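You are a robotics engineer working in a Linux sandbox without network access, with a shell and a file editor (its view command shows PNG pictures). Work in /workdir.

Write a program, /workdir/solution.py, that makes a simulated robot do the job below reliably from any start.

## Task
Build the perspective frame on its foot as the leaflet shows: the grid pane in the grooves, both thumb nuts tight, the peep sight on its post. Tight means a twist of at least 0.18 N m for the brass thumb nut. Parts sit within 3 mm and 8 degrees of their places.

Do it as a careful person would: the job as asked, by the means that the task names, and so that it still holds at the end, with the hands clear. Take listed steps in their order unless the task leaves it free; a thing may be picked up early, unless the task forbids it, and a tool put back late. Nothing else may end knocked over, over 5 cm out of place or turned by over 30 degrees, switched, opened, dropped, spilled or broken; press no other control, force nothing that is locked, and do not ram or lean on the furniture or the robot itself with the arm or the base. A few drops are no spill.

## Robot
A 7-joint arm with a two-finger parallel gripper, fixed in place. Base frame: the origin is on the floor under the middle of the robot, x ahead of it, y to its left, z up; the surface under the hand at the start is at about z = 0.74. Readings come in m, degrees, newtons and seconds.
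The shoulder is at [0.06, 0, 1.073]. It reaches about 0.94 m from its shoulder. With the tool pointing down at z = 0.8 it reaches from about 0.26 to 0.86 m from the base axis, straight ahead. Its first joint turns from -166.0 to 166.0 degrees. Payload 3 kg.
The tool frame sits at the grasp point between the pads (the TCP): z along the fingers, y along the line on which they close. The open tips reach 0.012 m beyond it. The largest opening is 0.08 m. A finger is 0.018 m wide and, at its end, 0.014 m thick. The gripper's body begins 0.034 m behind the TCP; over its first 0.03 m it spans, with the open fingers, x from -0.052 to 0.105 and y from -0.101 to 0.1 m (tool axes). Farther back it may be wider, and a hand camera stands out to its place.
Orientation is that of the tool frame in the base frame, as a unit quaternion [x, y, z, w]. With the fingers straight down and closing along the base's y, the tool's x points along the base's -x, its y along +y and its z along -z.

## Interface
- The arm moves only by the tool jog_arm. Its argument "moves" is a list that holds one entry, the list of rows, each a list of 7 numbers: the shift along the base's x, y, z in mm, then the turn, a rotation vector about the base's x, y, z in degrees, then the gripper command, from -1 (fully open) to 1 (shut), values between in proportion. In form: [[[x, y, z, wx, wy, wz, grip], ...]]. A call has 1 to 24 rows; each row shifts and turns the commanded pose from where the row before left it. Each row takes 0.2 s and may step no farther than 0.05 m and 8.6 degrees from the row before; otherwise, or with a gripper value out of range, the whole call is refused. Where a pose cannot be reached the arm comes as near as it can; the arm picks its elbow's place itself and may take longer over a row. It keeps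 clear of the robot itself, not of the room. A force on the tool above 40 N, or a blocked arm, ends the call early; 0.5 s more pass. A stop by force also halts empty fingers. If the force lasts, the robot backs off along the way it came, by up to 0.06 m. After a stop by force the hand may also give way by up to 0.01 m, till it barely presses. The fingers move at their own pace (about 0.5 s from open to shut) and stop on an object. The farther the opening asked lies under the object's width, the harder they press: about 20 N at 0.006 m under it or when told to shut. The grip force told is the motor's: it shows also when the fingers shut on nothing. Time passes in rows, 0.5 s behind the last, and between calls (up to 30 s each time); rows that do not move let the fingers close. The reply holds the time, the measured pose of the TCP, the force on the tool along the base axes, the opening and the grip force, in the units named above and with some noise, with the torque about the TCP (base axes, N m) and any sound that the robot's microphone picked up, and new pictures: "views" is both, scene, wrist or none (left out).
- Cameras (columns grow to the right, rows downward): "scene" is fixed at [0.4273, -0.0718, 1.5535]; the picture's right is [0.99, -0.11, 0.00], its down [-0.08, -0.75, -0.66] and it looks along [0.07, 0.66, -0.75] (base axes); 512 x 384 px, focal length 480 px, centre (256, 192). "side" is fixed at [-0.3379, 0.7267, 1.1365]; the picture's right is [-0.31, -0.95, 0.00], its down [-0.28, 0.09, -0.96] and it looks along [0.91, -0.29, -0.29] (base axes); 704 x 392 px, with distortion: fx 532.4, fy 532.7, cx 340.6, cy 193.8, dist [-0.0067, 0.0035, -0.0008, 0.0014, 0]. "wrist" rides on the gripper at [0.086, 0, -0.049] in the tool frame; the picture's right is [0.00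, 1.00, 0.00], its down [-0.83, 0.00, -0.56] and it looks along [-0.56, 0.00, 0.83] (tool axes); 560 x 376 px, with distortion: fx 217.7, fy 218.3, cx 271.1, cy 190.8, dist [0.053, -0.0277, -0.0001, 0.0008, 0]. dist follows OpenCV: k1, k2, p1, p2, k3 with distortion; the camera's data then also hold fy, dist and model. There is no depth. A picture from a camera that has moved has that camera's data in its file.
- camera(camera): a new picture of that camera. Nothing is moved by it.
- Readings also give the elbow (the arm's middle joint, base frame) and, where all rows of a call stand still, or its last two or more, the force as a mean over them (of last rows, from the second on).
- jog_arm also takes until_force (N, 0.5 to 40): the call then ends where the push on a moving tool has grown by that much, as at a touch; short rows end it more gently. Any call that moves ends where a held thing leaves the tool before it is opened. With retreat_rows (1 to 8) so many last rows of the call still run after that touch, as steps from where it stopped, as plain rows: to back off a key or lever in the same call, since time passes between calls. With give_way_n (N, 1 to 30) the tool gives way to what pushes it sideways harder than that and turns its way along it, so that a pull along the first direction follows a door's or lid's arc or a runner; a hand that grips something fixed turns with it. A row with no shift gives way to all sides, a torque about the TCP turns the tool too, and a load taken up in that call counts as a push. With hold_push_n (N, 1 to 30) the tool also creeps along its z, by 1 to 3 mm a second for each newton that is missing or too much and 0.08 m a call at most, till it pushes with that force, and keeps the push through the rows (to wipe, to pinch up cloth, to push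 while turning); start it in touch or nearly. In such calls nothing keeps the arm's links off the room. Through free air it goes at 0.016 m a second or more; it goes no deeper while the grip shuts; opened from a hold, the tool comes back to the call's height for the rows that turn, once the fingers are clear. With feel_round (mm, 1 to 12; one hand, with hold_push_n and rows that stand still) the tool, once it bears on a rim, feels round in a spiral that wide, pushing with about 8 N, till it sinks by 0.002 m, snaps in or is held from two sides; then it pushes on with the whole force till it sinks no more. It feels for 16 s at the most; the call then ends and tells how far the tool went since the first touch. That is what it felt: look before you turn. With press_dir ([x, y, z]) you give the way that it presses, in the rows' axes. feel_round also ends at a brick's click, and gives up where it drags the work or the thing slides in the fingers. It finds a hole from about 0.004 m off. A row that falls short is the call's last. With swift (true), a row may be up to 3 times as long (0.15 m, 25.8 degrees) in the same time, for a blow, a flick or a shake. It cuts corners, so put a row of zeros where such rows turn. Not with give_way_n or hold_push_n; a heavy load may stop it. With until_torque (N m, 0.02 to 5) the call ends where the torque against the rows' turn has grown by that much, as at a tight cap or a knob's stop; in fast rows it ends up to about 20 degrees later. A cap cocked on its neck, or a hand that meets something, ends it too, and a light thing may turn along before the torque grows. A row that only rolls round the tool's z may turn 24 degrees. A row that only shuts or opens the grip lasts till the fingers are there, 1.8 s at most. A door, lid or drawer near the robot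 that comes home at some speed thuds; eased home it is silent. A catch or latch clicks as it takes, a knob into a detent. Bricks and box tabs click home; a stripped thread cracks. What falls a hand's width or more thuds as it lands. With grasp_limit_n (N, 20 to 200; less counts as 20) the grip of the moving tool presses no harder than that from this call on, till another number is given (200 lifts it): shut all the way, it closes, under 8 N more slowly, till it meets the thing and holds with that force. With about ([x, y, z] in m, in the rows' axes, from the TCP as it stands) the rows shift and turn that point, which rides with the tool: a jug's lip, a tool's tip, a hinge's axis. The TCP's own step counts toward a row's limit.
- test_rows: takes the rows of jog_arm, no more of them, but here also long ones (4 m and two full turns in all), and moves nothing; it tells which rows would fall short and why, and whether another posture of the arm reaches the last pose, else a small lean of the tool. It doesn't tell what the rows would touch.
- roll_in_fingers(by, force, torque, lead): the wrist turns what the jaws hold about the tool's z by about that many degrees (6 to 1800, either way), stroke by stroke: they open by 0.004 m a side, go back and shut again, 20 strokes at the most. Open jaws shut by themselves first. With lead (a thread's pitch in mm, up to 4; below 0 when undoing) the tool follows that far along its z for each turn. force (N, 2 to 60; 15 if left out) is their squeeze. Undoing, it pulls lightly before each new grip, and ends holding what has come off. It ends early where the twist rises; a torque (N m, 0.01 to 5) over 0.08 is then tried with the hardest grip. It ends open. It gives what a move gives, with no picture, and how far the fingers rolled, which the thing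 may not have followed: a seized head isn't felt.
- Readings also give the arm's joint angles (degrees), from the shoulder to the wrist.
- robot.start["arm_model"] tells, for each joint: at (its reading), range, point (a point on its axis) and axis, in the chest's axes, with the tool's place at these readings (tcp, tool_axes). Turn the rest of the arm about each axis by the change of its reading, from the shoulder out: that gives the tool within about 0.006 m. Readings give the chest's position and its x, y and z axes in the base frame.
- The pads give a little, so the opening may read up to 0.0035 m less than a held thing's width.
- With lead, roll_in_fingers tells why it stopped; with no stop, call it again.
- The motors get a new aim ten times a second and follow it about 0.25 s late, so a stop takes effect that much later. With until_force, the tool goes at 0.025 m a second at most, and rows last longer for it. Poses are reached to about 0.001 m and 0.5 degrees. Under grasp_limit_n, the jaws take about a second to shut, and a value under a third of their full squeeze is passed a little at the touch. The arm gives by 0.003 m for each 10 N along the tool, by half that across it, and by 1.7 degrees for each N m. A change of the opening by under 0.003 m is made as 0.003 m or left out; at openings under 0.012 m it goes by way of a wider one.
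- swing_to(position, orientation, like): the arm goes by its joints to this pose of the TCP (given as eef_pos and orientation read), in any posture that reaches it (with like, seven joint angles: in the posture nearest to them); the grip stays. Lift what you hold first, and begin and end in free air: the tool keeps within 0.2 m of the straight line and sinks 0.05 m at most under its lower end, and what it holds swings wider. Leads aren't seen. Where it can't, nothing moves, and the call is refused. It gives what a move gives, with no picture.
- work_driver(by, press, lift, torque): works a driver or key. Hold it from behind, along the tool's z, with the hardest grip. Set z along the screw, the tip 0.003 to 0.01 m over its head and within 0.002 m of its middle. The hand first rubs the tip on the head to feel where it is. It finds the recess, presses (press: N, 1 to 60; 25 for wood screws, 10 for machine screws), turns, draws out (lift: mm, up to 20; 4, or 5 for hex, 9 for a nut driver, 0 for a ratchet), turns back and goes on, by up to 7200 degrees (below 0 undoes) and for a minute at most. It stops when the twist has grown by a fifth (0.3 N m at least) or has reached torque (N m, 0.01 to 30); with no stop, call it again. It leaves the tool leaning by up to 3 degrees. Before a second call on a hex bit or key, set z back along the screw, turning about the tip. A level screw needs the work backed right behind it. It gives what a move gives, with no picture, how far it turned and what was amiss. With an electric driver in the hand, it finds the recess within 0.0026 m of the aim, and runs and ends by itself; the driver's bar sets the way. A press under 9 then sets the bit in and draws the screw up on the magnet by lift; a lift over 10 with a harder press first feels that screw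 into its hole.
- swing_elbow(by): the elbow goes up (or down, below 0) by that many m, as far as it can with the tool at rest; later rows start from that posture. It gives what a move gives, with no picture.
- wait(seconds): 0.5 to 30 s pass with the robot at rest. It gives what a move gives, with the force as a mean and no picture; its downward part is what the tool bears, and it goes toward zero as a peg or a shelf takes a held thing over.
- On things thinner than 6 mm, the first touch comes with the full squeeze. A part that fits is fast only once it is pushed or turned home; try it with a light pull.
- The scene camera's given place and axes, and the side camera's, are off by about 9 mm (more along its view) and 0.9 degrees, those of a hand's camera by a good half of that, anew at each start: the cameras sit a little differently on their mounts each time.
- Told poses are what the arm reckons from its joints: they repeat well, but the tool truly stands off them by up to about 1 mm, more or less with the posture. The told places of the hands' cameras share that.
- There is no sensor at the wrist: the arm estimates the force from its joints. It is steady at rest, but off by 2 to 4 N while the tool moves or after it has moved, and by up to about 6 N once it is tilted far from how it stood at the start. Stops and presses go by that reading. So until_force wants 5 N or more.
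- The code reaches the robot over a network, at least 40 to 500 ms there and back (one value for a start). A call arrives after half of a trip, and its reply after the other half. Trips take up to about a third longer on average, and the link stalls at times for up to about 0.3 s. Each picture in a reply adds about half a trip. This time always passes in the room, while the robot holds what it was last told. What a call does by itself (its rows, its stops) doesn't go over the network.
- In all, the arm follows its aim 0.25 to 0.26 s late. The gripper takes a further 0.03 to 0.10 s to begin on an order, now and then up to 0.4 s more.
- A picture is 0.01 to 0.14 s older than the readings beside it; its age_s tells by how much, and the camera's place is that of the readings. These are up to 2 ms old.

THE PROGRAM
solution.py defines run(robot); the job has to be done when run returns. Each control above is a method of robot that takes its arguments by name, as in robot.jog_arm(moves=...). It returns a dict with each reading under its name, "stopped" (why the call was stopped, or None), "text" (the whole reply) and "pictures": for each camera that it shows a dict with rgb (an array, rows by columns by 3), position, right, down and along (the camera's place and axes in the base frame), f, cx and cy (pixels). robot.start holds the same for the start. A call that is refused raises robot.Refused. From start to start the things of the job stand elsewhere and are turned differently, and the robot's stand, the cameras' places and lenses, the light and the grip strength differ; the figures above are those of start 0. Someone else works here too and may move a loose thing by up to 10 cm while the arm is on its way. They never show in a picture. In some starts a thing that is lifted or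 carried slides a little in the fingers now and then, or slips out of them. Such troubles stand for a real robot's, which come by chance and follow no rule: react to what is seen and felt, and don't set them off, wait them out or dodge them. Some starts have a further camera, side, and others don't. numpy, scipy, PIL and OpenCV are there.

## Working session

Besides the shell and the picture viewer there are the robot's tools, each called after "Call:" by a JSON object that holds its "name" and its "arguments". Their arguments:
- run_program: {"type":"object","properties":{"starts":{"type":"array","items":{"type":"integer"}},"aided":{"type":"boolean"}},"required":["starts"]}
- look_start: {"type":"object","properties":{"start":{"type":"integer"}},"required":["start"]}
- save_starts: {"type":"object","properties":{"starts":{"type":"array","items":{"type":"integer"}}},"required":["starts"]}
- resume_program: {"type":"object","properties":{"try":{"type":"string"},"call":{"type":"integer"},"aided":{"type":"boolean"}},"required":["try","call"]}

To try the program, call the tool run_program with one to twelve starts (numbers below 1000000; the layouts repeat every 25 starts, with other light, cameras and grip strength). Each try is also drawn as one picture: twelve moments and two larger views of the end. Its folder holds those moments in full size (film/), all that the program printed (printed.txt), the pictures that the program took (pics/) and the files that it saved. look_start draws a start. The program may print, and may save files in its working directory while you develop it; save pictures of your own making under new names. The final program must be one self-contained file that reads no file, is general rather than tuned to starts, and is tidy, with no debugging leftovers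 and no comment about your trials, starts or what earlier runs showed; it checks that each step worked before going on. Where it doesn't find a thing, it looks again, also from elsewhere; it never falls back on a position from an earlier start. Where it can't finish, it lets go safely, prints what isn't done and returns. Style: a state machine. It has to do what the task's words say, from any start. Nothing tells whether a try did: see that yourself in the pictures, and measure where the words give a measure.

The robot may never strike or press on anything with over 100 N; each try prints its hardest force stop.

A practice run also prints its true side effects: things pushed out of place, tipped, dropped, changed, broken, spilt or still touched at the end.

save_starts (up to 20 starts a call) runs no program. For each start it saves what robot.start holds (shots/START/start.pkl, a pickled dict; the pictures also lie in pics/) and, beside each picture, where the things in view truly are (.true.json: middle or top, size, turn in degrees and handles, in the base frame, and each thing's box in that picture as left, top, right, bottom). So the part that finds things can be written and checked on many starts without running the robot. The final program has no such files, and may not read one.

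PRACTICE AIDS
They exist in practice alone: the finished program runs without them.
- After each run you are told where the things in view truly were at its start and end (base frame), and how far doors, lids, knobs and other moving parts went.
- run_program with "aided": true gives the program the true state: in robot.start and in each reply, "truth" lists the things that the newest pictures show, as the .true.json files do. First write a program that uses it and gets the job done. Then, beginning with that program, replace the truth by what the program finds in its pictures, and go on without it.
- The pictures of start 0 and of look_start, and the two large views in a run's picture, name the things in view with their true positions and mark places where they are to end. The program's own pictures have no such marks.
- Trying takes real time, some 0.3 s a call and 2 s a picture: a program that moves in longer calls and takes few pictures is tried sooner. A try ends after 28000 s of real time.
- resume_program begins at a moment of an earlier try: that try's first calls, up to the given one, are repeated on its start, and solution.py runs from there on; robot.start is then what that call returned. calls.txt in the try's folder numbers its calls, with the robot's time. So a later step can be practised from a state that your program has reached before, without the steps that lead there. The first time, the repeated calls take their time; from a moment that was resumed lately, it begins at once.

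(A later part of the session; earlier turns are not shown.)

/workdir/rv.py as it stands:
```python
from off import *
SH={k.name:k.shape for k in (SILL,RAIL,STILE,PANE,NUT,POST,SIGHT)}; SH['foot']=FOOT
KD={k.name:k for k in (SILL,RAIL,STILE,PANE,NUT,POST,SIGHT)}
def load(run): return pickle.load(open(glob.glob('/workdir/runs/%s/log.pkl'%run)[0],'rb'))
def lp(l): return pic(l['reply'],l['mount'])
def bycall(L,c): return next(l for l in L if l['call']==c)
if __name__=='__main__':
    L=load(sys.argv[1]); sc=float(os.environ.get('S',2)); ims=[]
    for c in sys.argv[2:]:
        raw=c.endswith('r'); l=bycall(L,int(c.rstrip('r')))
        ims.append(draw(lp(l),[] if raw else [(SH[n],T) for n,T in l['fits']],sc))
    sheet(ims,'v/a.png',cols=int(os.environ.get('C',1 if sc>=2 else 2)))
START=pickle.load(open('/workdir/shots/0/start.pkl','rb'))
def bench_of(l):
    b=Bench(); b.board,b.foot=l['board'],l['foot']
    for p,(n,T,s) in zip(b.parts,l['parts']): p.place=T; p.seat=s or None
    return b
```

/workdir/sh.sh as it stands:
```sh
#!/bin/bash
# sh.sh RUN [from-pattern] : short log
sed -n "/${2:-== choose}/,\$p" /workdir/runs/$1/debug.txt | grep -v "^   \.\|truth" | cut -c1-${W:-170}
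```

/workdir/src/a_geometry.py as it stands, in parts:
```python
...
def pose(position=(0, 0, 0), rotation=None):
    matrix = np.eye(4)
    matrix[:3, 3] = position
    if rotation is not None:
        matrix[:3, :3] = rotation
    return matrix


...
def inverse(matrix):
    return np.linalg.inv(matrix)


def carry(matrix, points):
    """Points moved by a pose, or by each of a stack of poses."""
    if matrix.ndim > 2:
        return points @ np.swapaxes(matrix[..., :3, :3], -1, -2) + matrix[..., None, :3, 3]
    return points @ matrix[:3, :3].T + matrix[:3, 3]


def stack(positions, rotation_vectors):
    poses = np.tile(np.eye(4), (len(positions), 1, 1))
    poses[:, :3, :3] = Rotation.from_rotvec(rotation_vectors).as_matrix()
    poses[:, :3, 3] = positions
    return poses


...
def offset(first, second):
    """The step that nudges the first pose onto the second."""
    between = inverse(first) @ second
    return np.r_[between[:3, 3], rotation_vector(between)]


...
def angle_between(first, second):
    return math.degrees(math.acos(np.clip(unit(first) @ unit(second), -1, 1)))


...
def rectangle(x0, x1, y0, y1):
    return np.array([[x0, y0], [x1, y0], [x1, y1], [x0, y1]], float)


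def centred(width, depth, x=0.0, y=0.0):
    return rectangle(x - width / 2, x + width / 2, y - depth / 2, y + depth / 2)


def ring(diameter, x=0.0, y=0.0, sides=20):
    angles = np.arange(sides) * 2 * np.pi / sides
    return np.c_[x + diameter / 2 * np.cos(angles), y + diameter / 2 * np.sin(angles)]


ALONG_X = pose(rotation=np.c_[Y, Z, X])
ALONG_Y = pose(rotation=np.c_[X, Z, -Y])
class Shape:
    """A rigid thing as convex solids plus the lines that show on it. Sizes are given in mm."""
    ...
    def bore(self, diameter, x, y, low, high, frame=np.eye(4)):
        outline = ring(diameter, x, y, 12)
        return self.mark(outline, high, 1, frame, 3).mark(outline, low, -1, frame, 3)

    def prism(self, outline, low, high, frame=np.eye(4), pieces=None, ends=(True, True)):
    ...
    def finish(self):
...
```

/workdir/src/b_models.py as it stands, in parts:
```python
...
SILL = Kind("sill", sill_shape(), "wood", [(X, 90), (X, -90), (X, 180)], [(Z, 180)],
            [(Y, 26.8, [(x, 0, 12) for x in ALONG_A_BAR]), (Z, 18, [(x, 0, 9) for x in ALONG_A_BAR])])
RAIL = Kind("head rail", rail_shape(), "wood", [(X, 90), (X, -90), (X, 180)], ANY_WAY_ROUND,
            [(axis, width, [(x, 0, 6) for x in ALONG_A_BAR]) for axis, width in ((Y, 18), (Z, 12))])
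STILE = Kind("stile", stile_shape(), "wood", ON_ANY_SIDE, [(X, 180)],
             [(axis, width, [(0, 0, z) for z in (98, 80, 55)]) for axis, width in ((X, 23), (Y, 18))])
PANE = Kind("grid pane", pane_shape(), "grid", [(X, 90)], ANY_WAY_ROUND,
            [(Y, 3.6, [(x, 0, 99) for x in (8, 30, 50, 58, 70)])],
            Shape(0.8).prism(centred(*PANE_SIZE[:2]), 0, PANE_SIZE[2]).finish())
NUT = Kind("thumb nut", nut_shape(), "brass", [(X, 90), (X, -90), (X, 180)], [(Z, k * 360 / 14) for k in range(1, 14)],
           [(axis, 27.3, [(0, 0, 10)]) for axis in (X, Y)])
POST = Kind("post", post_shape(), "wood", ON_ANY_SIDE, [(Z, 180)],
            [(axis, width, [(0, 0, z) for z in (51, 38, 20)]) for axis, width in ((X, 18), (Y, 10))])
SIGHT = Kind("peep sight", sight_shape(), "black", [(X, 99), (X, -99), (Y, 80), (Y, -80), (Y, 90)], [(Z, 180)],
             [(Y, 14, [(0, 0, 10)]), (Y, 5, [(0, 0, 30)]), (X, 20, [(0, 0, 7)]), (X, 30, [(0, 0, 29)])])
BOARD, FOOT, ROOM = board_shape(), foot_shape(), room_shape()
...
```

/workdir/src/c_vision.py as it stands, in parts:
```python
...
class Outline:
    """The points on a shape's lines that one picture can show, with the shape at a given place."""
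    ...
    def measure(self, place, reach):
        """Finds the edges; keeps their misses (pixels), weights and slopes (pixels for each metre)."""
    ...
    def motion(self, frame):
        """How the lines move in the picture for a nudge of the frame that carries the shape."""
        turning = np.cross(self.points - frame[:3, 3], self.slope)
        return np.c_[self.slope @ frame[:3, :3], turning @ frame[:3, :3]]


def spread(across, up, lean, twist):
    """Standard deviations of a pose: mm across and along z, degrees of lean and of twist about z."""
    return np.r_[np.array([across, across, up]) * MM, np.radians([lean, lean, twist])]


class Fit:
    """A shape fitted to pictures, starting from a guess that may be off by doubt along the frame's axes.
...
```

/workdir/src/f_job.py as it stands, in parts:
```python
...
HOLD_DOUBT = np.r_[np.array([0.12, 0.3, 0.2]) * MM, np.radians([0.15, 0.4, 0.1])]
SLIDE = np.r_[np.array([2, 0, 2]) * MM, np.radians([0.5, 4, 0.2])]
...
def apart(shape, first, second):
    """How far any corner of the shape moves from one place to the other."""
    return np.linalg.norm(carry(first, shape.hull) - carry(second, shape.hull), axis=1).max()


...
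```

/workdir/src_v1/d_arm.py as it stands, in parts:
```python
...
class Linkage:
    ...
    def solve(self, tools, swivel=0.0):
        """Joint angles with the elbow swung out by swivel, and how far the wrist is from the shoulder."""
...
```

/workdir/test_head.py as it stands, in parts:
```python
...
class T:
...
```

```bash
cd /workdir && grep -v "truth" runs/021_start205/debug.txt | sed -n '/== choose/,/call 80/p' | grep -v "^   \.\(3[6-9]\|[4-7][0-9]\) " | cut -c1-210 | head -64; grep "truth.*sill" runs/021_start205/debug.txt
```

```text
== choose None call 18
== pick the sill call 18
  picking 1.4 (-170.2,-28.8,27.6) z[-0. -0. -1.] x90 grasp [28.5 -0.  15. ] 0.0268 0.045 
   .19 t60 [145.3 -90.2 240.5] F [ 0.6  2.2 -0.8] T [-0.23 -0.05 -0.05] op 44.9 0 q [ 40  17  -1 110   0  53  74]  
   .20 t67 [-170.2  -28.4  142.7] F [ 2.1  0.7 -0.8] T [-0.    0.23  0.08] op 44.9 0 q [  64   43    1   84   -1   54 -159]  
   .21 t68 [-169.8  -29.4   72. ] F [ 1.2  1.2 -1.4] T [-0.13  0.11 -0.06] op 44.9 0 q [  65   49    0   83    0   48 -159]  
   .22 t69 [-169.9  -29.3   72.4] F [ 1.2  1.2 -1. ] T [-0.13  0.11 -0.07] op 44.9 0 q [  65   49    0   83    0   48 -159]  
  refit 0.79 0.63 [0.00 -0.05 -0.04 | -0.00 0.02 -0.02] [0.20 -0.02 -0.12 | -0.00 -0.00 -0.02]
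   .23 t70 [-170.8  -28.6   53.2] F [-0.3  1.1 -1.6] T [-0.07 -0.04  0.05] op 44.9 0 q [  65   51    1   82   -1   46 -159]  
   .24 t71 [-170.4  -28.7   27.6] F [ 0.1  0.8 -1.5] T [-0.11 -0.17 -0.06] op 44.9 0 q [  65   54    1   81   -1   44 -159]  
   .25 t72 [-170.3  -28.7   27.6] F [ 0.3  0.6 -1.2] T [-0.13 -0.08 -0.01] op 26.5 21 q [  65   54    1   81   -1   44 -159]  
  opening 26.5
   .26 t75 [-170.3  -29.3   72.2] F [ 0.8  1.1 -1.4] T [-0.14  0.06  0.06] op 26.5 21 q [  65   49    0   83    0   48 -159]  
== examine the sill call 26
   .27 t76 [-170.4  -29.2   72.2] F [ 0.7  1.1 -1.3] T [-0.16  0.03  0.03] op 26.5 21 q [  65   49    0   83    0   48 -159]  
  hold 0.62 [-0.05 0.24 -0.40 | 0.01 -0.08 -0.13] slid 0.62 [-0.67 0.26 -0.36 | 0.13 0.00 -0.13] 
== carry the sill call 27
  seating 0 0.036 (-28.6,59.8,51.4) z[ 0.  0. -1.] x-0
   .28 t77 [-170.4  -28.9  252.1] F [ 0.4  1.5 -3.1] T [-0.14  0.08  0.07] op 26.5 21 q [  65   35    0   80    0   66 -159]  
   .29 t80 [-28.5  59.3 238. ] F [-0.1  0.1 -0.9] T [ 0.03  0.07 -0.02] op 26.5 21 q [ 52  49   2  59  -1  73 -81]  
   .30 t82 [-28.8  59.7 208.6] F [ 0.3  1.1 -1.1] T [-0.11 -0.04  0.06] op 26.5 21 q [ 52  50   2  61  -2  69 -81]  
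   .31 t82 [-28.9  59.7 208.7] F [ 0.3  1.1 -1.3] T [-0.12 -0.04  0.07] op 26.5 21 q [ 52  50   2  61  -2  69 -81]  
  hold 0.68 [-0.05 0.25 -0.38 | -0.02 -0.13 -0.09] slid 0.68 [-0.85 0.26 -0.33 | -0.25 -0.00 -0.10] 
  foot 0.94 91 [-0.04 -0.42 0.04 | -0.01 -0.01 -0.02]
== insert the sill call 31
   .32 t83 [-28.6  59.9 198.4] F [-0.2  0.8 -1.6] T [-0.08 -0.02  0.01] op 26.5 21 q [ 52  50   2  62  -2  68 -81]  
  over     [-0.05 0.61 -0.08 | 0.08 0.16 0.22] h 147.0 (5.0) t 83 F [-0.2  0.8 -1.6] 
== press the sill call 32
   .33 t86 [-28.8  59.4 180.1] F [0.2 0.4 0.6] T [ 0.02 -0.19  0.18] op 26.5 21 q [ 52  51   2  62  -2  66 -81]  
   .34 t87 [-29.6  59.5 174.2] F [ 0.8  0.4 -0.3] T [0.16 0.11 0.02] op 26.5 21 q [ 52  52   2  63  -2  65 -81] stopped in row 4: the force on the tool changed by as much as was asked; the commanded pos ["stopp
  lowered  [-0.92 0.35 0.03 | 0.17 -0.06 0.37] h 122.8 (-19.2) t 87 F [ 0.8  0.4 -0.3]  the force on the tool changed by
   .35 t92 [-29.3  59.4 172.7] F [0.3 0.3 3.3] T [-0.08  0.18  0.11] op 26.5 21 q [ 52  52   2  63  -2  66 -81]  
  wiggled  [-0.68 -0.04 -0.05 | -0.03 0.11 -0.03] h 121.3 (-20.7) t 92 F [0.3 0.3 3.3] 
  lowered  [-0.57 0.09 0.02 | -0.09 -0.04 0.11] h 119.8 (-22.2) t 94 F [-0.   1.7 -1.7]  the force on the tool changed by
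  felt     [-0.33 -0.03 0.09 | 1.08 -0.17 0.84] h 115.4 (-26.6) t 104 F [-0.3  0.6 -0.9]  it sank and bears again, or is h
  lowered  [-0.39 -0.10 -0.04 | 0.48 0.08 0.73] h 115.2 (-26.8) t 105 F [-0.3  0.7  0. ]  the force on the tool changed by
  wiggled  [-0.44 0.14 -0.11 | -1.20 0.25 0.37] h 114.5 (-27.5) t 110 F [-1.6 -3.3  4.2] 
  lowered  [-0.46 0.17 -0.16 | -0.99 0.33 0.33] h 114.3 (-27.7) t 112 F [-1.4  0.3  0.6]  the force on the tool changed by
  felt     [-0.95 -0.49 -0.15 | -0.73 0.32 -0.14] h 110.5 (-31.5) t 121 F [ 1.4  0.8 -0.1]  it sank and bears again, or is h
  lowered  [-0.96 -0.25 -0.17 | -0.37 0.34 -0.14] h 110.3 (-31.7) t 122 F [ 0.6 -1.6  0.9]  the force on the tool changed by
  wiggled  [-0.89 0.33 -0.04 | 0.48 0.08 0.01] h 109.6 (-32.4) t 128 F [ 0.1 -1.3  4.1] 
  lowered  [-0.76 0.42 0.07 | 0.57 -0.14 0.01] h 109.3 (-32.7) t 129 F [-0.4 -0.1  1.9]  the force on the tool changed by
  felt     [-0.64 -0.68 0.17 | 1.28 -0.34 -0.14] h 106.9 (-35.1) t 135 F [ 0.9 -2.3  1.9]  it sank and bears again, or is h
  lowered  [-0.62 -0.55 0.08 | 0.21 -0.16 -0.03] h 106.7 (-35.3) t 136 F [ 0.4 -3.4  1.4]  the force on the tool changed by
SETBACK the sill does not go in
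== recover the sill call 46
== find the sill call 48
  guess sill ('0.40 0.40', '(-0.4,58.5,153.9) z[-0.01  0.03  1.  ] x-0')
  search sill ('0.27', '(188.9,122.2,69.4) z[-0.11 -0.73 -0.67] x23')
== review the sill call 55
  guess grid pane ('0.63 0.63', '(240.0,91.0,71.4) z[-0. -0.  1.] x-0')
  guess head rail ('0.72 0.72', '(-178.6,-171.4,11.0) z[ 0.01 -0.93  0.36] x1')
  guess stile ('0.73 0.73', '(-303.6,50.1,67.1) z[ 0.   -0.01  1.  ] x-1')
  guess stile ('0.74 0.74', '(-303.5,-50.2,66.9) z[ 0. -0.  1.] x-0')
  guess post ('0.47 0.70', '(199.7,-0.1,51.5) z[0. 0. 1.] x1')
  guess thumb nut ('0.80 0.80', '(121.1,-143.0,19.4) z[-0.  0.  1.] x-41')
  guess thumb nut ('0.77 0.77', '(348.5,-110.2,14.0) z[ 0.81 -0.04  0.58] x-101')
  guess peep sight ('0.78 0.78', '(264.0,-114.0,34.7) z[-0.01  0.01  1.  ] x-67')
  guess sill ('0.37 0.37', '(-0.1,59.2,153.8) z[-0.01 -0.01  1.  ] x-0')
  search sill ('0.31', '(-11.3,96.0,103.7) z[ 0.1  -0.82 -0.56] x-47')
  search post None
== choose the sill call 73
== find the sill call 73
  guess sill ('0.36 0.36', '(-0.3,59.7,160.6) z[-0.01  0.    1.  ] x-1')
      truth lipped sill [-170.6   -1.6   21.3] yaw 90 tilt 0
      truth lipped sill [-170.6   -1.6   66.3] yaw 90 tilt 0
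      truth lipped sill [ -0.9  59.3 202.3] yaw 0 tilt 0
      truth lipped sill [ -0.2  58.6 155.3] yaw 0 tilt 4
```

```bash
cd /workdir && W=170 ./sh.sh 021_start213 "== pick the peep" | grep -v "^== choose\|opening\|^== examine\|^== insert\|^== press" | head -52; grep "truth.*\(peep\|post\)" runs/021_start213/debug.txt
```

```text
== pick the peep sight call 244
  picking 0.7 (238.0,-136.4,42.6) z[-0.  0. -1.] x-47 grasp [ 0.  0. 30.] 0.005 0.023 
  refit 0.71 0.57 [-0.11 -0.10 0.20 | -0.00 0.01 -0.29] [-0.11 -0.07 0.01 | 0.00 0.00 0.22]
  other 0.48 [-4.10 0.11 -0.24 | 0.12 -28.09 -0.02]
  hold 0.34 [0.01 0.17 0.03 | -0.02 -0.01 0.01] slid 0.48 [-4.10 0.11 -0.24 | 0.12 -28.09 -0.02] SLID
== carry the peep sight call 253
  seating 0 0.02 (3.5,-67.8,114.8) z[ 0.47 -0.   -0.88] x-0
  hold 0.51 [-0.01 -0.01 -0.03 | -0.00 -0.09 0.00] slid 0.56 [-0.16 -0.02 0.38 | 0.01 -0.66 -0.01] 
  foot 0.93 100 [-0.90 -0.49 -0.31 | -0.06 0.02 0.07]
  over     [0.09 0.27 0.01 | 0.10 0.09 -0.11] h 15.1 (5.6) t 836 F [-0.8 -1.3  1.8] 
  lowered  [-0.21 0.41 0.01 | 0.10 0.09 -0.11] h -2.4 (-11.9) t 838 F [-1.   0.7  2.9] 
== inspect the peep sight call 260
  foot 0.90 121 [0.08 0.04 -0.12 | 0.00 -0.01 -0.03]
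  inspect 0.19 57 [-0.17 0.42 -0.07 | 1.17 -0.02 -1.27]
== find the peep sight call 261
  guess peep sight None
  search peep sight ('0.80', '(51.8,-67.5,50.6) z[0.98 0.   0.17] x-180')
== pick the peep sight call 268
  picking 7.4 (63.7,-67.5,56.4) z[-0.68 -0.   -0.74] x0 grasp [ 3.65  0.   34.76] 0.005 0.023 
  refit 0.69 0.65 [-0.22 0.20 0.02 | 0.01 0.00 -0.02] [-0.28 0.06 0.26 | -0.16 0.00 -0.03]
  other 0.53 [-0.54 0.09 0.29 | -0.03 -5.24 0.01]
  hold 0.34 [-0.01 0.14 -0.03 | -0.00 -0.05 0.00] slid 0.53 [-0.54 0.09 0.29 | -0.03 -5.24 0.01] SLID
== carry the peep sight call 277
  seating 0 0.015 (-5.1,-68.3,118.4) z[ 0.68  0.   -0.73] x0
  hold 0.47 [0.01 0.07 0.05 | -0.01 -0.05 0.00] slid 0.69 [2.01 0.10 -0.63 | -0.11 -1.51 0.02] SLID
  foot 0.93 78 [-0.38 -0.07 -0.12 | -0.02 0.01 0.00]
== carry the peep sight call 281
  seating 0 0.015 (-6.4,-68.2,116.4) z[ 0.7   0.   -0.72] x0
  hold 0.69 [-0.02 0.01 -0.07 | -0.00 0.04 0.00] slid 0.69 [-0.18 0.01 -0.00 | 0.02 0.23 0.00] 
  foot 0.95 77 [0.15 0.12 0.14 | -0.00 -0.00 -0.00]
  over     [-0.02 0.00 0.01 | 0.12 -0.12 -0.06] h 14.4 (4.9) t 895 F [-2.8 -1.3  2.3] 
  lowered  [0.19 -0.07 0.01 | 0.12 -0.12 -0.06] h 11.6 (2.1) t 896 F [-4.  -1.9  3. ]  the force on the tool changed by
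  wiggled  [-0.70 0.80 0.01 | 0.25 -0.17 -0.00] h 11.1 (1.6) t 902 F [-2.  -0.3  9.2] 
  lowered  [-0.59 1.09 0.02 | 0.39 -0.23 0.05] h 11.3 (1.8) t 903 F [-2.5 -0.1  3.3]  the force on the tool changed by
  felt     [-2.22 -0.38 0.00 | 0.25 0.01 -0.51] h 11.2 (1.7) t 920 F [-1.8 -1.1  7.2] 
  lowered  [0.32 0.15 -0.00 | 0.15 0.02 -0.27] h 10.5 (1.0) t 922 F [-3.4 -1.3  0.9]  the force on the tool changed by
SETBACK the peep sight does not go in
== recover the peep sight call 289
  hold 0.68 [-0.02 -0.02 -0.06 | 0.00 0.02 -0.00] slid 0.68 [-0.28 -0.02 0.08 | -0.03 0.19 -0.01] 
== park the peep sight call 291
  parking True (73.1,-27.0,71.2) z[-0.55  0.31 -0.77] x150 (70.0,-25.0,58.3) z[ 0. -0.  1.] x-30
== find the peep sight call 298
  guess peep sight ('0.75 0.75', '(68.5,-24.5,58.6) z[-0.01  0.    1.  ] x-30')
== pick the peep sight call 308
  picking 2.9 (73.6,-27.4,70.7) z[-0.32  0.19 -0.93] x-30 grasp [ 5.99  0.   34.01] 0.005 0.023 
  refit 0.78 0.83 [-0.20 -0.08 -0.04 | 0.01 0.51 -0.18] [0.11 -0.09 0.02 | 0.00 -0.00 0.36]
  hold 0.74 [-0.08 0.13 -0.21 | -0.03 -0.27 0.01] slid 0.77 [0.27 0.06 -0.38 | -0.21 -1.45 0.03] 
== carry the peep sight call 317
  seating 0 0.015 (4.8,-68.2,116.8) z[-0.38  0.   -0.92] x0
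  hold 0.78 [-0.01 0.17 -0.02 | -0.03 -0.03 0.01] slid 0.75 [-0.17 0.12 0.11 | -0.18 0.05 0.02] 
  foot 0.86 89 [0.16 0.40 -0.06 | 0.01 -0.00 -0.03]
  over     [0.15 -0.18 0.00 | -0.27 -0.00 0.09] h 14.9 (5.4) t 978 F [ 2.3 -0.6  2.1] 
      truth sight post [200.1  -1.2  51. ] yaw 0 tilt 0
      truth peep sight [ 238.2 -137.    33.9] yaw -47 tilt 0
      truth sight post [200.1   0.2  96. ] yaw 0 tilt 0
      truth sight post [ -2.9 -68.4  88.1] yaw 0 tilt 0
      truth sight post [ -0.8 -67.6  57.1] yaw 0 tilt 0
      truth peep sight [ 238.2 -137.    78.9] yaw -47 tilt 0
      truth peep sight [  7.  -68.4 132.1] yaw 0 tilt 28
      truth peep sight [ 51.5 -67.7  50. ] yaw 0 tilt 80
      truth peep sight [ 52.3 -68.4  95. ] yaw 0 tilt 80
      truth peep sight [  1.4 -68.4 130.1] yaw 0 tilt 5
      truth peep sight [ -0.  -68.4 129.1] yaw 0 tilt 7
      truth peep sight [  2.8 -68.4 146.1] yaw 0 tilt 7
      truth peep sight [ 68.5 -25.2  58. ] yaw 150 tilt 0
      truth peep sight [ 67.9 -24.5 103. ] yaw 150 tilt 0
      truth peep sight [ -1.4 -68.4 128.1] yaw -180 tilt 1
      truth peep sight [ -0.8 -67.7 104.1] yaw -180 tilt 0
```

```bash
cd /workdir && for d in runs/021_*; do awk -v d=${d##*start} '/^== /{s=$(NF-2); c=$NF; st=$2} /SLID/{print d,s,substr(st,1,3),c,$0}' $d/debug.txt; done | sed 's/  hold//; s/SLID//; s/\[[^]]*\] slid//' | sort -k2,2 -s | cut -c1-100
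```

```text
200 nut car 192  0.12  0.90 [-0.24 0.17 3.44 | -0.24 0.24 -0.01] 
209 nut car 303  0.32  0.55 [1.25 0.22 -0.39 | 0.21 -1.31 0.00] 
213 nut exa 183  0.30  0.80 [-0.68 0.22 1.36 | -0.09 12.30 0.02] 
200 post exa 259  0.78  0.83 [-1.82 0.31 0.33 | 0.22 -0.11 -0.02] 
201 post car 199  0.80  0.87 [-1.82 0.16 0.10 | 0.10 -0.59 0.00] 
207 post exa 318  0.83  0.90 [-1.33 0.33 0.48 | 0.07 -0.77 0.08] 
208 post exa 405  0.81  0.86 [-2.15 0.28 1.06 | 0.20 -0.32 -0.02] 
209 post exa 392  0.79  0.82 [-1.33 0.39 0.51 | 0.05 -0.29 0.15] 
210 post exa 202  0.70  0.81 [0.85 0.03 -0.61 | -0.12 0.70 -0.12] 
211 post exa 203  0.69  0.79 [0.06 0.28 0.54 | 0.13 1.51 0.00] 
211 post car 204  0.76  0.88 [-0.89 -0.01 -0.41 | -0.01 -2.62 0.03] 
212 post exa 246  0.66  0.86 [-0.39 0.11 -3.02 | 0.32 1.59 -0.03] 
212 post exa 269  0.61  0.68 [0.35 0.17 1.12 | 0.15 0.81 0.03] 
212 post car 270  0.63  0.84 [-0.73 0.10 -0.76 | -0.16 -1.12 0.02] 
212 post car 274  0.70  0.87 [-0.16 0.01 -1.95 | 0.01 -0.10 -0.00] 
213 post exa 231  0.81  0.91 [-1.97 0.16 0.43 | 0.16 -0.02 0.03] 
200 rail exa 114  0.67  0.73 [-0.56 0.26 0.63 | -0.04 0.22 -0.23] 
200 rail car 151  0.56  0.90 [-0.64 0.28 2.07 | -0.09 3.83 -0.03] 
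201 rail car 119  0.75  0.84 [-1.00 0.10 0.67 | -0.16 0.13 0.21] 
213 rail car 118  0.24  0.77 [-0.65 0.18 1.85 | -0.23 4.70 0.10] 
215 rail exa 115  0.61  0.78 [-0.89 -0.50 -0.50 | -3.78 -0.11 0.07] 
200 sight exa 292  0.37  0.43 [-2.50 -0.20 0.95 | -0.01 0.17 0.10] 
200 sight car 293  0.47  0.57 [1.06 0.16 -0.44 | 0.13 -0.54 -0.09] 
201 sight car 223  0.53  0.68 [0.11 0.24 -0.60 | 0.14 -1.97 0.02] 
207 sight exa 340  0.27  0.40 [2.73 0.33 0.28 | 0.15 -27.88 0.00] 
208 sight exa 427  0.44  0.64 [-3.29 0.23 -1.23 | -0.01 -26.12 0.03] 
208 sight exa 451  0.36  0.59 [-1.06 0.17 0.27 | -0.14 -5.45 0.05] 
208 sight car 452  0.46  0.71 [4.36 0.10 -0.06 | 0.07 -10.82 -0.01] 
208 sight exa 467  0.44  0.70 [-1.17 0.02 -0.25 | 0.04 -0.05 -0.02] 
212 sight car 303  0.52  0.65 [1.31 0.02 0.07 | -0.10 -1.75 0.02] 
213 sight exa 252  0.34  0.48 [-4.10 0.11 -0.24 | 0.12 -28.09 -0.02] 
213 sight exa 276  0.34  0.53 [-0.54 0.09 0.29 | -0.03 -5.24 0.01] 
213 sight car 277  0.47  0.69 [2.01 0.10 -0.63 | -0.11 -1.51 0.02] 
208 sill exa 26  0.22  0.79 [-0.34 0.30 1.43 | 0.03 -4.65 -0.04] 
212 sill car 27  0.59  0.62 [1.55 0.17 -0.61 | 0.70 -0.20 0.15] 
200 stile exa 67  0.79  0.82 [-1.02 0.27 0.75 | -0.11 0.45 -0.00] 
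208 stile car 198  0.48  0.59 [-0.02 0.42 -0.67 | 1.09 -0.93 -0.08] 
208 stile car 201  0.28  0.56 [-0.14 0.38 -0.60 | 1.56 -0.03 -0.09] 
208 stile car 288  0.61  0.72 [-1.11 0.35 1.28 | 0.13 -1.27 -0.13] 
209 stile exa 88  0.28  0.63 [-4.35 0.22 11.00 | 0.51 -3.03 0.17] 
209 stile exa 134  0.48  0.79 [-2.08 0.21 10.42 | 0.01 0.35 0.00] 
211 stile car 47  0.83  0.86 [-1.19 0.27 -0.33 | -0.92 0.67 -0.13] 
```

```bash
cd /workdir && cat > t19.py <<'EOF'
from rv import *
import re
SEATK={'sill':SILL,'stile':STILE,'rail':RAIL,'nut':NUT,'post':POST,'sight':SIGHT,'pane':PANE}
def holds(pattern):
    out=[]
    for d in sorted(glob.glob('/workdir/runs/'+pattern)):
        L=load(d.split('/')[-1]); g=None; pre=None
        for l in L:
            if l['hold'] is None: g=None; pre=l; continue
            k=SEATK[l['seat'].split()[-1]]
            first=g is None
            if first: g=l['hold']
            if 'wrist' not in l['reply']['pictures']: continue
            out.append(dict(run=d.split('start')[1],call=l['call'],kind=k.name,l=l,grasp=g,first=first,pre=pre))
    return out
def things_of(l):
    th=[(BOARD,l['board']),(FOOT,l['foot']),(ROOM,l['board'])]
    return th+[(SH[n],T) for n,T,s in l['parts'] if T is not None]
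def dimfit(items,build,dims,names):
    """items: (pictures, guess, doubt, frame, things)"""
    dims=np.array(dims,float)
    for it in range(3):
        sh=build(*dims); n=len(dims); D=[]
        for i in range(n):
            e=dims.copy(); e[i]+=0.002; s2=build(*e); assert len(s2.points)==len(sh.points); D.append((s2.points-sh.points)/0.002)
        N=np.diag(np.r_[np.full(n,1/0.7**2),1/0.3**2]); b=np.zeros(n+1); sup=[]
        for P,g,doubt,frame,th in items:
            f=Fit(P,sh,g,doubt,th,(3,2,1.5,1.5),frame); sup.append(f.support)
            if f.support<0.5: continue
            o0=pose(carry(g,sh.middle)) if frame is None else frame; fr=f.place@inverse(g)@o0
            A=np.zeros((6+n+1,)*2); A[:6,:6]=np.diag(doubt**-2.); r=np.zeros(7+n); r[:6]=-A[:6,:6]@offset(o0,fr)
            for p in P:
                o=Outline(p,sh,f.place,th)
                if len(o.shown)<6: continue
                o.measure(f.place,2)
                J=np.c_[o.motion(fr),np.stack([np.sum(o.slope*(d[o.shown]@f.place[:3,:3].T),1) for d in D],1),o.rim]
                w=o.weight*0.15
                A+=J.T@(J*w[:,None]); r+=J.T@(w*o.miss)
            K=A[6:,:6]@np.linalg.inv(A[:6,:6]); N+=A[6:,6:]-K@A[:6,6:]; b+=r[6:]-K@r[:6]
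        st=np.linalg.solve(N,b); sd=np.sqrt(np.diag(np.linalg.inv(N)))
        dims+=st[:n]
        print(' sup %.3f'%np.median(sup),' '.join('%s %.2f±%.2f'%x for x in zip(names.split(),dims,sd)),'rim %.2f'%st[n])
    return dims
def items_for(H,name):
    items=[]
    for h in H:
        if h['kind']!=name: continue
        l=h['l']; p=lp(l); items.append(([p],p.tool@inverse(h['grasp']),HOLD_DOUBT*[3,1,1.5,1,1,1],p.tool,things_of(l)))
        if h['first'] and h['pre']['fits']:
            l=h['pre']; T=l['fits'][0][1]; th=[t for t in things_of(l) if not (t[0] is SH[name] and np.linalg.norm((t[1]-T)[:3,3])<0.01)]
            items.append(([lp(l)],T,spread(0.7,0.3,0.3,1),None,th))
    return items
if __name__=='__main__':
    H=holds('02[01]_*')
    def post(w,d,h,tw,td,top): return Shape().prism(centred(w,d),0,h).prism(centred(tw,td),h,top).finish()
    def sight(w,d,h,D,c,t,hole):
        return Shape(1.5).prism(centred(w,d),0,h).prism(ring(D,0,c,28),-t/2,t/2,ALONG_Y).bore(hole,0,c,-t/2,t/2,ALONG_Y).finish()
    def rail(L,w,h,hole):
        s=Shape(2.5).prism(centred(L,w),0,h)
        for side in (1,-1): s.bore(hole,side*90,0,0,h)
        return s.finish()
    def stile(w,d,h,gw,gd,bx,hole):
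        sec=np.array([[-w/2,-d/2],[w/2,-d/2],[w/2,-gw/2],[w/2-gd,-gw/2],[w/2-gd,gw/2],[w/2,gw/2],[w/2,d/2],[-w/2,d/2]])
        pieces=[rectangle(-w/2,w/2-gd,-d/2,d/2),rectangle(0,w/2,-d/2,-gw/2),rectangle(0,w/2,gw/2,d/2)]
        return Shape().prism(sec,0,h,pieces=pieces).bore(hole,bx,0,0,h).finish()
    def nut(D,z0,z1,c,hole): return Shape(1.5).prism(ring(D,sides=14),z0,z1).prism(ring(c,sides=14),0,z0,ends=(True,False)).bore(hole,0,0,0,z1).finish()
    def sill(L,w,h,a,b,fl,hole):
        sec=np.array([[-w/2,0],[w/2,0],[w/2,h],[a,h],[b,fl],[-b,fl],[-a,h],[-w/2,h]])
        s=Shape(2.5).prism(sec,-L/2,L/2,ALONG_X,[rectangle(-w/2,w/2,0,fl),sec[1:5],sec[[5,6,7,0]]])
        for side in (1,-1): s.bore(hole,side*90,0,0,fl)
        return s.finish()
    for name,f,d,nm in (('post',post,(18,10,60.5,11.1,6,70.5),'w d h tw td top'),('peep sight',sight,(20,14,16,30,29,5,7),'w d h D c t hole'),('head rail',rail,(216,18,12,7),'L w h hole'),('stile',stile,(23.1,18,110,5.1,6,-2.5,7),'w d h gw gd bx hole'),('thumb nut',nut,(28,4,14,14,6.6),'D z0 z1 c hole'),('sill',sill,(216,26.8,18,11,9.4,12,7),'L w h a b fl hole')):
        it=items_for(H,name); print(name,len(it),sorted(set(round(h['l']['reply']['opening']*1000,1) for h in H if h['kind']==name)))
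        try: dimfit(it,f,d,nm)
        except AssertionError: print('count changed')
EOF
timeout 570 python t19.py; python - <<'EOF'
import json,glob
t=json.load(open(glob.glob('/workdir/shots/0/pics/*scene*.true.json')[0]))
for x in (t if isinstance(t,list) else t['things']): print(x['name'],x.get('size'))
EOF
```

```text
post 43 [9.2, 9.3, 9.4, 9.5, 9.6, 9.7]
 sup 0.784 w 17.95±0.24 d 10.01±0.09 h 60.65±0.08 tw 10.98±0.45 td 6.03±0.09 top 70.57±0.24 rim -0.04
 sup 0.774 w 17.97±0.24 d 10.01±0.09 h 60.67±0.08 tw 10.89±0.43 td 6.04±0.09 top 70.56±0.23 rim -0.04
 sup 0.773 w 17.99±0.24 d 10.01±0.09 h 60.68±0.08 tw 10.81±0.42 td 6.05±0.09 top 70.57±0.23 rim -0.04
peep sight 65 [4.3, 4.4, 4.5, 4.6, 19.5, 19.8]
 sup 0.627 w 19.65±0.20 d 14.03±0.13 h 15.99±0.13 D 30.08±0.21 c 29.18±0.14 t 5.06±0.08 hole 7.03±0.40 rim -0.07
 sup 0.652 w 19.57±0.20 d 14.04±0.13 h 15.98±0.13 D 30.15±0.19 c 29.22±0.13 t 5.07±0.08 hole 7.05±0.38 rim -0.07
 sup 0.653 w 19.53±0.21 d 14.04±0.13 h 15.97±0.13 D 30.18±0.19 c 29.22±0.13 t 5.08±0.08 hole 7.07±0.38 rim -0.08
head rail 41 [16.7, 16.9, 17.0, 17.2, 17.3, 17.4, 17.5]
 sup 0.787 L 215.80±0.13 w 17.99±0.08 h 12.15±0.15 hole 7.10±0.09 rim -0.06
 sup 0.798 L 215.70±0.12 w 17.96±0.08 h 12.23±0.15 hole 7.14±0.08 rim -0.05
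 sup 0.799 L 215.64±0.12 w 17.95±0.08 h 12.28±0.15 hole 7.17±0.08 rim -0.04
stile 94 [16.6, 17.0, 17.4, 17.5, 17.6, 17.7, 17.8, 17.9, 22.4, 22.5, 22.6, 22.7]
 sup 0.809 w 22.95±0.09 d 17.94±0.06 h 110.13±0.05 gw 4.98±0.03 gd 5.95±0.11 bx -2.49±0.10 hole 7.06±0.13 rim -0.03
 sup 0.823 w 22.90±0.09 d 17.91±0.06 h 110.16±0.05 gw 4.93±0.03 gd 5.92±0.12 bx -2.49±0.10 hole 7.09±0.12 rim -0.02
 sup 0.825 w 22.87±0.09 d 17.90±0.07 h 110.17±0.05 gw 4.92±0.03 gd 5.91±0.12 bx -2.49±0.10 hole 7.10±0.12 rim -0.01
thumb nut 94 [25.9, 26.0, 26.1, 26.2, 26.3, 26.5, 26.6, 26.7, 26.8, 26.9, 27.0, 27.1, 27.2, 27.3, 27.4]
 sup 0.819 D 27.95±0.08 z0 4.02±0.06 z1 14.11±0.05 c 14.02±0.23 hole 6.68±0.08 rim -0.06
 sup 0.819 D 27.94±0.08 z0 4.01±0.06 z1 14.12±0.05 c 14.01±0.23 hole 6.70±0.08 rim -0.05
 sup 0.817 D 27.93±0.08 z0 4.00±0.06 z1 14.12±0.05 c 14.01±0.23 hole 6.70±0.08 rim -0.05
sill 55 [26.1, 26.2, 26.3, 26.4, 26.5, 26.6]
 sup 0.667 L 215.63±0.39 w 26.70±0.09 h 18.13±0.11 a 11.01±0.02 b 9.39±0.02 fl 12.22±0.08 hole 6.98±0.12 rim 0.08
 sup 0.675 L 215.43±0.38 w 26.67±0.09 h 18.12±0.11 a 11.02±0.02 b 9.39±0.02 fl 12.24±0.08 hole 6.98±0.12 rim 0.09
 sup 0.672 L 215.33±0.38 w 26.66±0.09 h 18.12±0.11 a 11.02±0.02 b 9.39±0.02 fl 12.24±0.08 hole 6.97±0.13 rim 0.09
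lipped sill [0.216, 0.027, 0.018]
head rail [0.216, 0.018, 0.012]
grooved stile [0.023, 0.018, 0.11]
grooved stile [0.023, 0.018, 0.11]
grid pane [0.163, 0.004, 0.109]
sight post [0.018, 0.01, 0.071]
peep sight [0.03, 0.014, 0.044]
brass thumb nut [0.028, 0.027, 0.014]
brass thumb nut [0.028, 0.027, 0.014]
frame foot [0.24, 0.19, 0.166]
frame parts board [0.68, 0.31, 0.034]
```

```bash
cd /workdir && cat > t20.py <<'EOF'
from t19 import *
TN={'sill':'lipped sill','stile':'grooved stile','head rail':'head rail','thumb nut':'brass thumb nut','post':'sight post','peep sight':'peep sight'}
H=holds(sys.argv[1] if len(sys.argv)>1 else '02[01]_*')
rows=[]
for h in H:
    if h['kind']=='grid pane': continue
    k=KD[h['kind']]; l=h['l']; p=lp(l); th=things_of(l); g=p.tool@inverse(h['grasp'])
    tr=[t for t in l['reply'].get('truth',[]) if t['name']==TN[k.name]]
    if not tr: continue
    t=min(tr,key=lambda t:np.linalg.norm(t['centre']-g[:3,3]))
    D=HOLD_DOUBT*[1.5,1,1.7,2,1,1]
    a=Fit([p],k.shape,g,HOLD_DOUBT,th,(3,2,1.5,1.5),p.tool); a2=Fit([p],k.shape,g,D,th,(3,2,1.5,1.5),p.tool)
    b=Fit([p],k.shape,g,HOLD_DOUBT+SLIDE,th,(6,4,3,2,1.5,1.5),p.tool)
    def err(f):
        e=p.tool[:3,:3].T@(carry(f.place,k.shape.middle)-t['centre'])*1000; tl=angle_between(f.place[:3,2],Z); tl=min(abs(tl-t['tilt']),abs(180-tl-t['tilt']))
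        return '%.2f x%5.1f z%5.1f t%4.1f'%(f.support,e[0],e[2],tl)
    ap=apart(k.shape,a2.place,b.place)*1000
    rows.append((k.name,h['run'],h['call'],h['first'],a.support,a2.support,b.support,ap,err(a2),err(b)))
for n in TN:
    R=[r for r in rows if r[0]==n]; print(n,len(R),'median',*('%.2f'%np.median([r[i] for r in R]) for i in (4,5,6)))
    for r in R:
        if r[7]>1.0 and r[6]>r[5]+0.06: print('   ',r[1],r[2],'E' if r[3] else 'H','d%.2f'%(r[6]-r[5]),r[8],'|',r[9])
EOF
timeout 570 python t20.py
```

```text
sill 35 median 0.65 0.65 0.65
stile 62 median 0.80 0.81 0.83
    208 203 H d0.08 0.23 x -3.3 z-20.7 t 0.3 | 0.31 x -0.9 z-21.4 t 3.0
    208 292 H d0.09 0.63 x -0.2 z-18.5 t 0.2 | 0.72 x -2.1 z-17.5 t 1.1
head rail 28 median 0.73 0.74 0.82
    200 154 H d0.34 0.56 x  0.5 z -3.5 t 3.3 | 0.90 x  0.2 z  0.3 t 0.3
    200 156 H d0.37 0.50 x  0.4 z -4.1 t 3.2 | 0.87 x  0.1 z -0.3 t 0.2
    201 122 H d0.07 0.77 x  0.8 z -1.6 t 0.5 | 0.84 x -0.0 z -0.5 t 0.4
    201 124 H d0.07 0.77 x  0.9 z -1.8 t 0.1 | 0.84 x  0.0 z -0.7 t 0.2
    213 122 H d0.54 0.23 x -0.8 z -4.7 t 4.7 | 0.77 x -0.7 z -0.6 t 0.5
    213 124 H d0.56 0.24 x  0.2 z -4.6 t 4.6 | 0.80 x  0.2 z -0.5 t 0.1
thumb nut 60 median 0.84 0.84 0.86
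    201 159 E d0.07 0.57 x -1.1 z -0.9 t 4.1 | 0.65 x -0.5 z -1.1 t 1.9
    209 306 H d0.18 0.37 x  0.4 z -2.1 t 0.7 | 0.55 x  1.4 z -2.9 t 0.3
    213 184 E d0.08 0.31 x -0.5 z -2.6 t12.1 | 0.39 x  2.0 z -4.1 t 7.4
post 30 median 0.78 0.79 0.85
    206 180 H d0.07 0.64 x  0.5 z  0.1 t 0.7 | 0.71 x -1.0 z  0.4 t 0.2
    200 263 H d0.08 0.71 x  0.2 z  0.3 t 0.4 | 0.80 x -0.4 z  0.3 t 1.1
    201 205 H d0.07 0.82 x  0.1 z -0.4 t 0.0 | 0.88 x -1.6 z  0.0 t 0.6
    207 319 E d0.08 0.83 x  0.0 z  0.6 t 0.3 | 0.90 x -1.3 z  0.9 t 0.8
    207 323 H d0.10 0.79 x -0.5 z  0.4 t 0.3 | 0.90 x -1.3 z  0.3 t 0.7
    209 396 H d0.06 0.83 x -0.9 z  0.1 t 0.3 | 0.90 x -1.9 z  0.3 t 0.2
    210 203 E d0.09 0.72 x  0.8 z -0.2 t 0.3 | 0.81 x  1.7 z -0.5 t 0.8
    210 206 H d0.09 0.75 x  1.3 z -0.4 t 0.5 | 0.84 x  0.9 z -1.0 t 1.7
    211 204 E d0.09 0.70 x -0.1 z  1.3 t 0.1 | 0.79 x  0.1 z  1.7 t 1.4
    211 208 H d0.09 0.79 x -0.2 z  1.0 t 0.7 | 0.88 x -1.2 z  1.1 t 1.8
    211 210 H d0.11 0.79 x -0.1 z  0.3 t 0.1 | 0.91 x -1.4 z  0.6 t 0.3
    212 247 E d0.20 0.66 x  1.4 z -0.4 t 0.2 | 0.86 x  1.1 z -3.4 t 1.7
    212 270 E d0.08 0.61 x -0.8 z  0.5 t 0.2 | 0.68 x -0.4 z  1.6 t 0.8
    212 276 H d0.18 0.69 x  0.1 z  0.6 t 0.2 | 0.87 x -0.1 z -1.3 t 0.5
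    213 232 E d0.10 0.81 x  0.1 z -0.6 t 0.3 | 0.91 x -1.9 z  0.1 t 0.3
    213 236 H d0.14 0.78 x -0.1 z  0.3 t 0.1 | 0.92 x -2.0 z  0.9 t 0.4
peep sight 45 median 0.57 0.61 0.67
    202 307 E d0.63 0.01 x  0.5 z  0.3 t 0.0 | 0.64 x -2.2 z -0.0 t 1.9
    202 312 H d0.48 0.12 x  2.0 z -0.6 t 0.4 | 0.60 x  0.3 z -0.5 t 1.7
    206 276 H d0.10 0.61 x -0.4 z  0.0 t 0.2 | 0.71 x  0.1 z -0.6 t 2.5
    206 278 H d0.08 0.62 x -0.1 z -0.5 t 0.1 | 0.69 x  0.3 z -1.0 t 1.8
    200 293 E d0.06 0.37 x  0.7 z -0.5 t 0.3 | 0.43 x -1.8 z  0.7 t 0.1
    201 226 H d0.16 0.53 x  0.7 z -0.6 t 0.3 | 0.68 x  0.6 z -1.1 t 1.7
    212 307 H d0.11 0.54 x -0.6 z  0.5 t 0.9 | 0.65 x  0.6 z -0.3 t 0.7
    212 309 H d0.10 0.57 x -0.5 z  0.5 t 0.6 | 0.67 x  0.7 z -0.3 t 0.8
```

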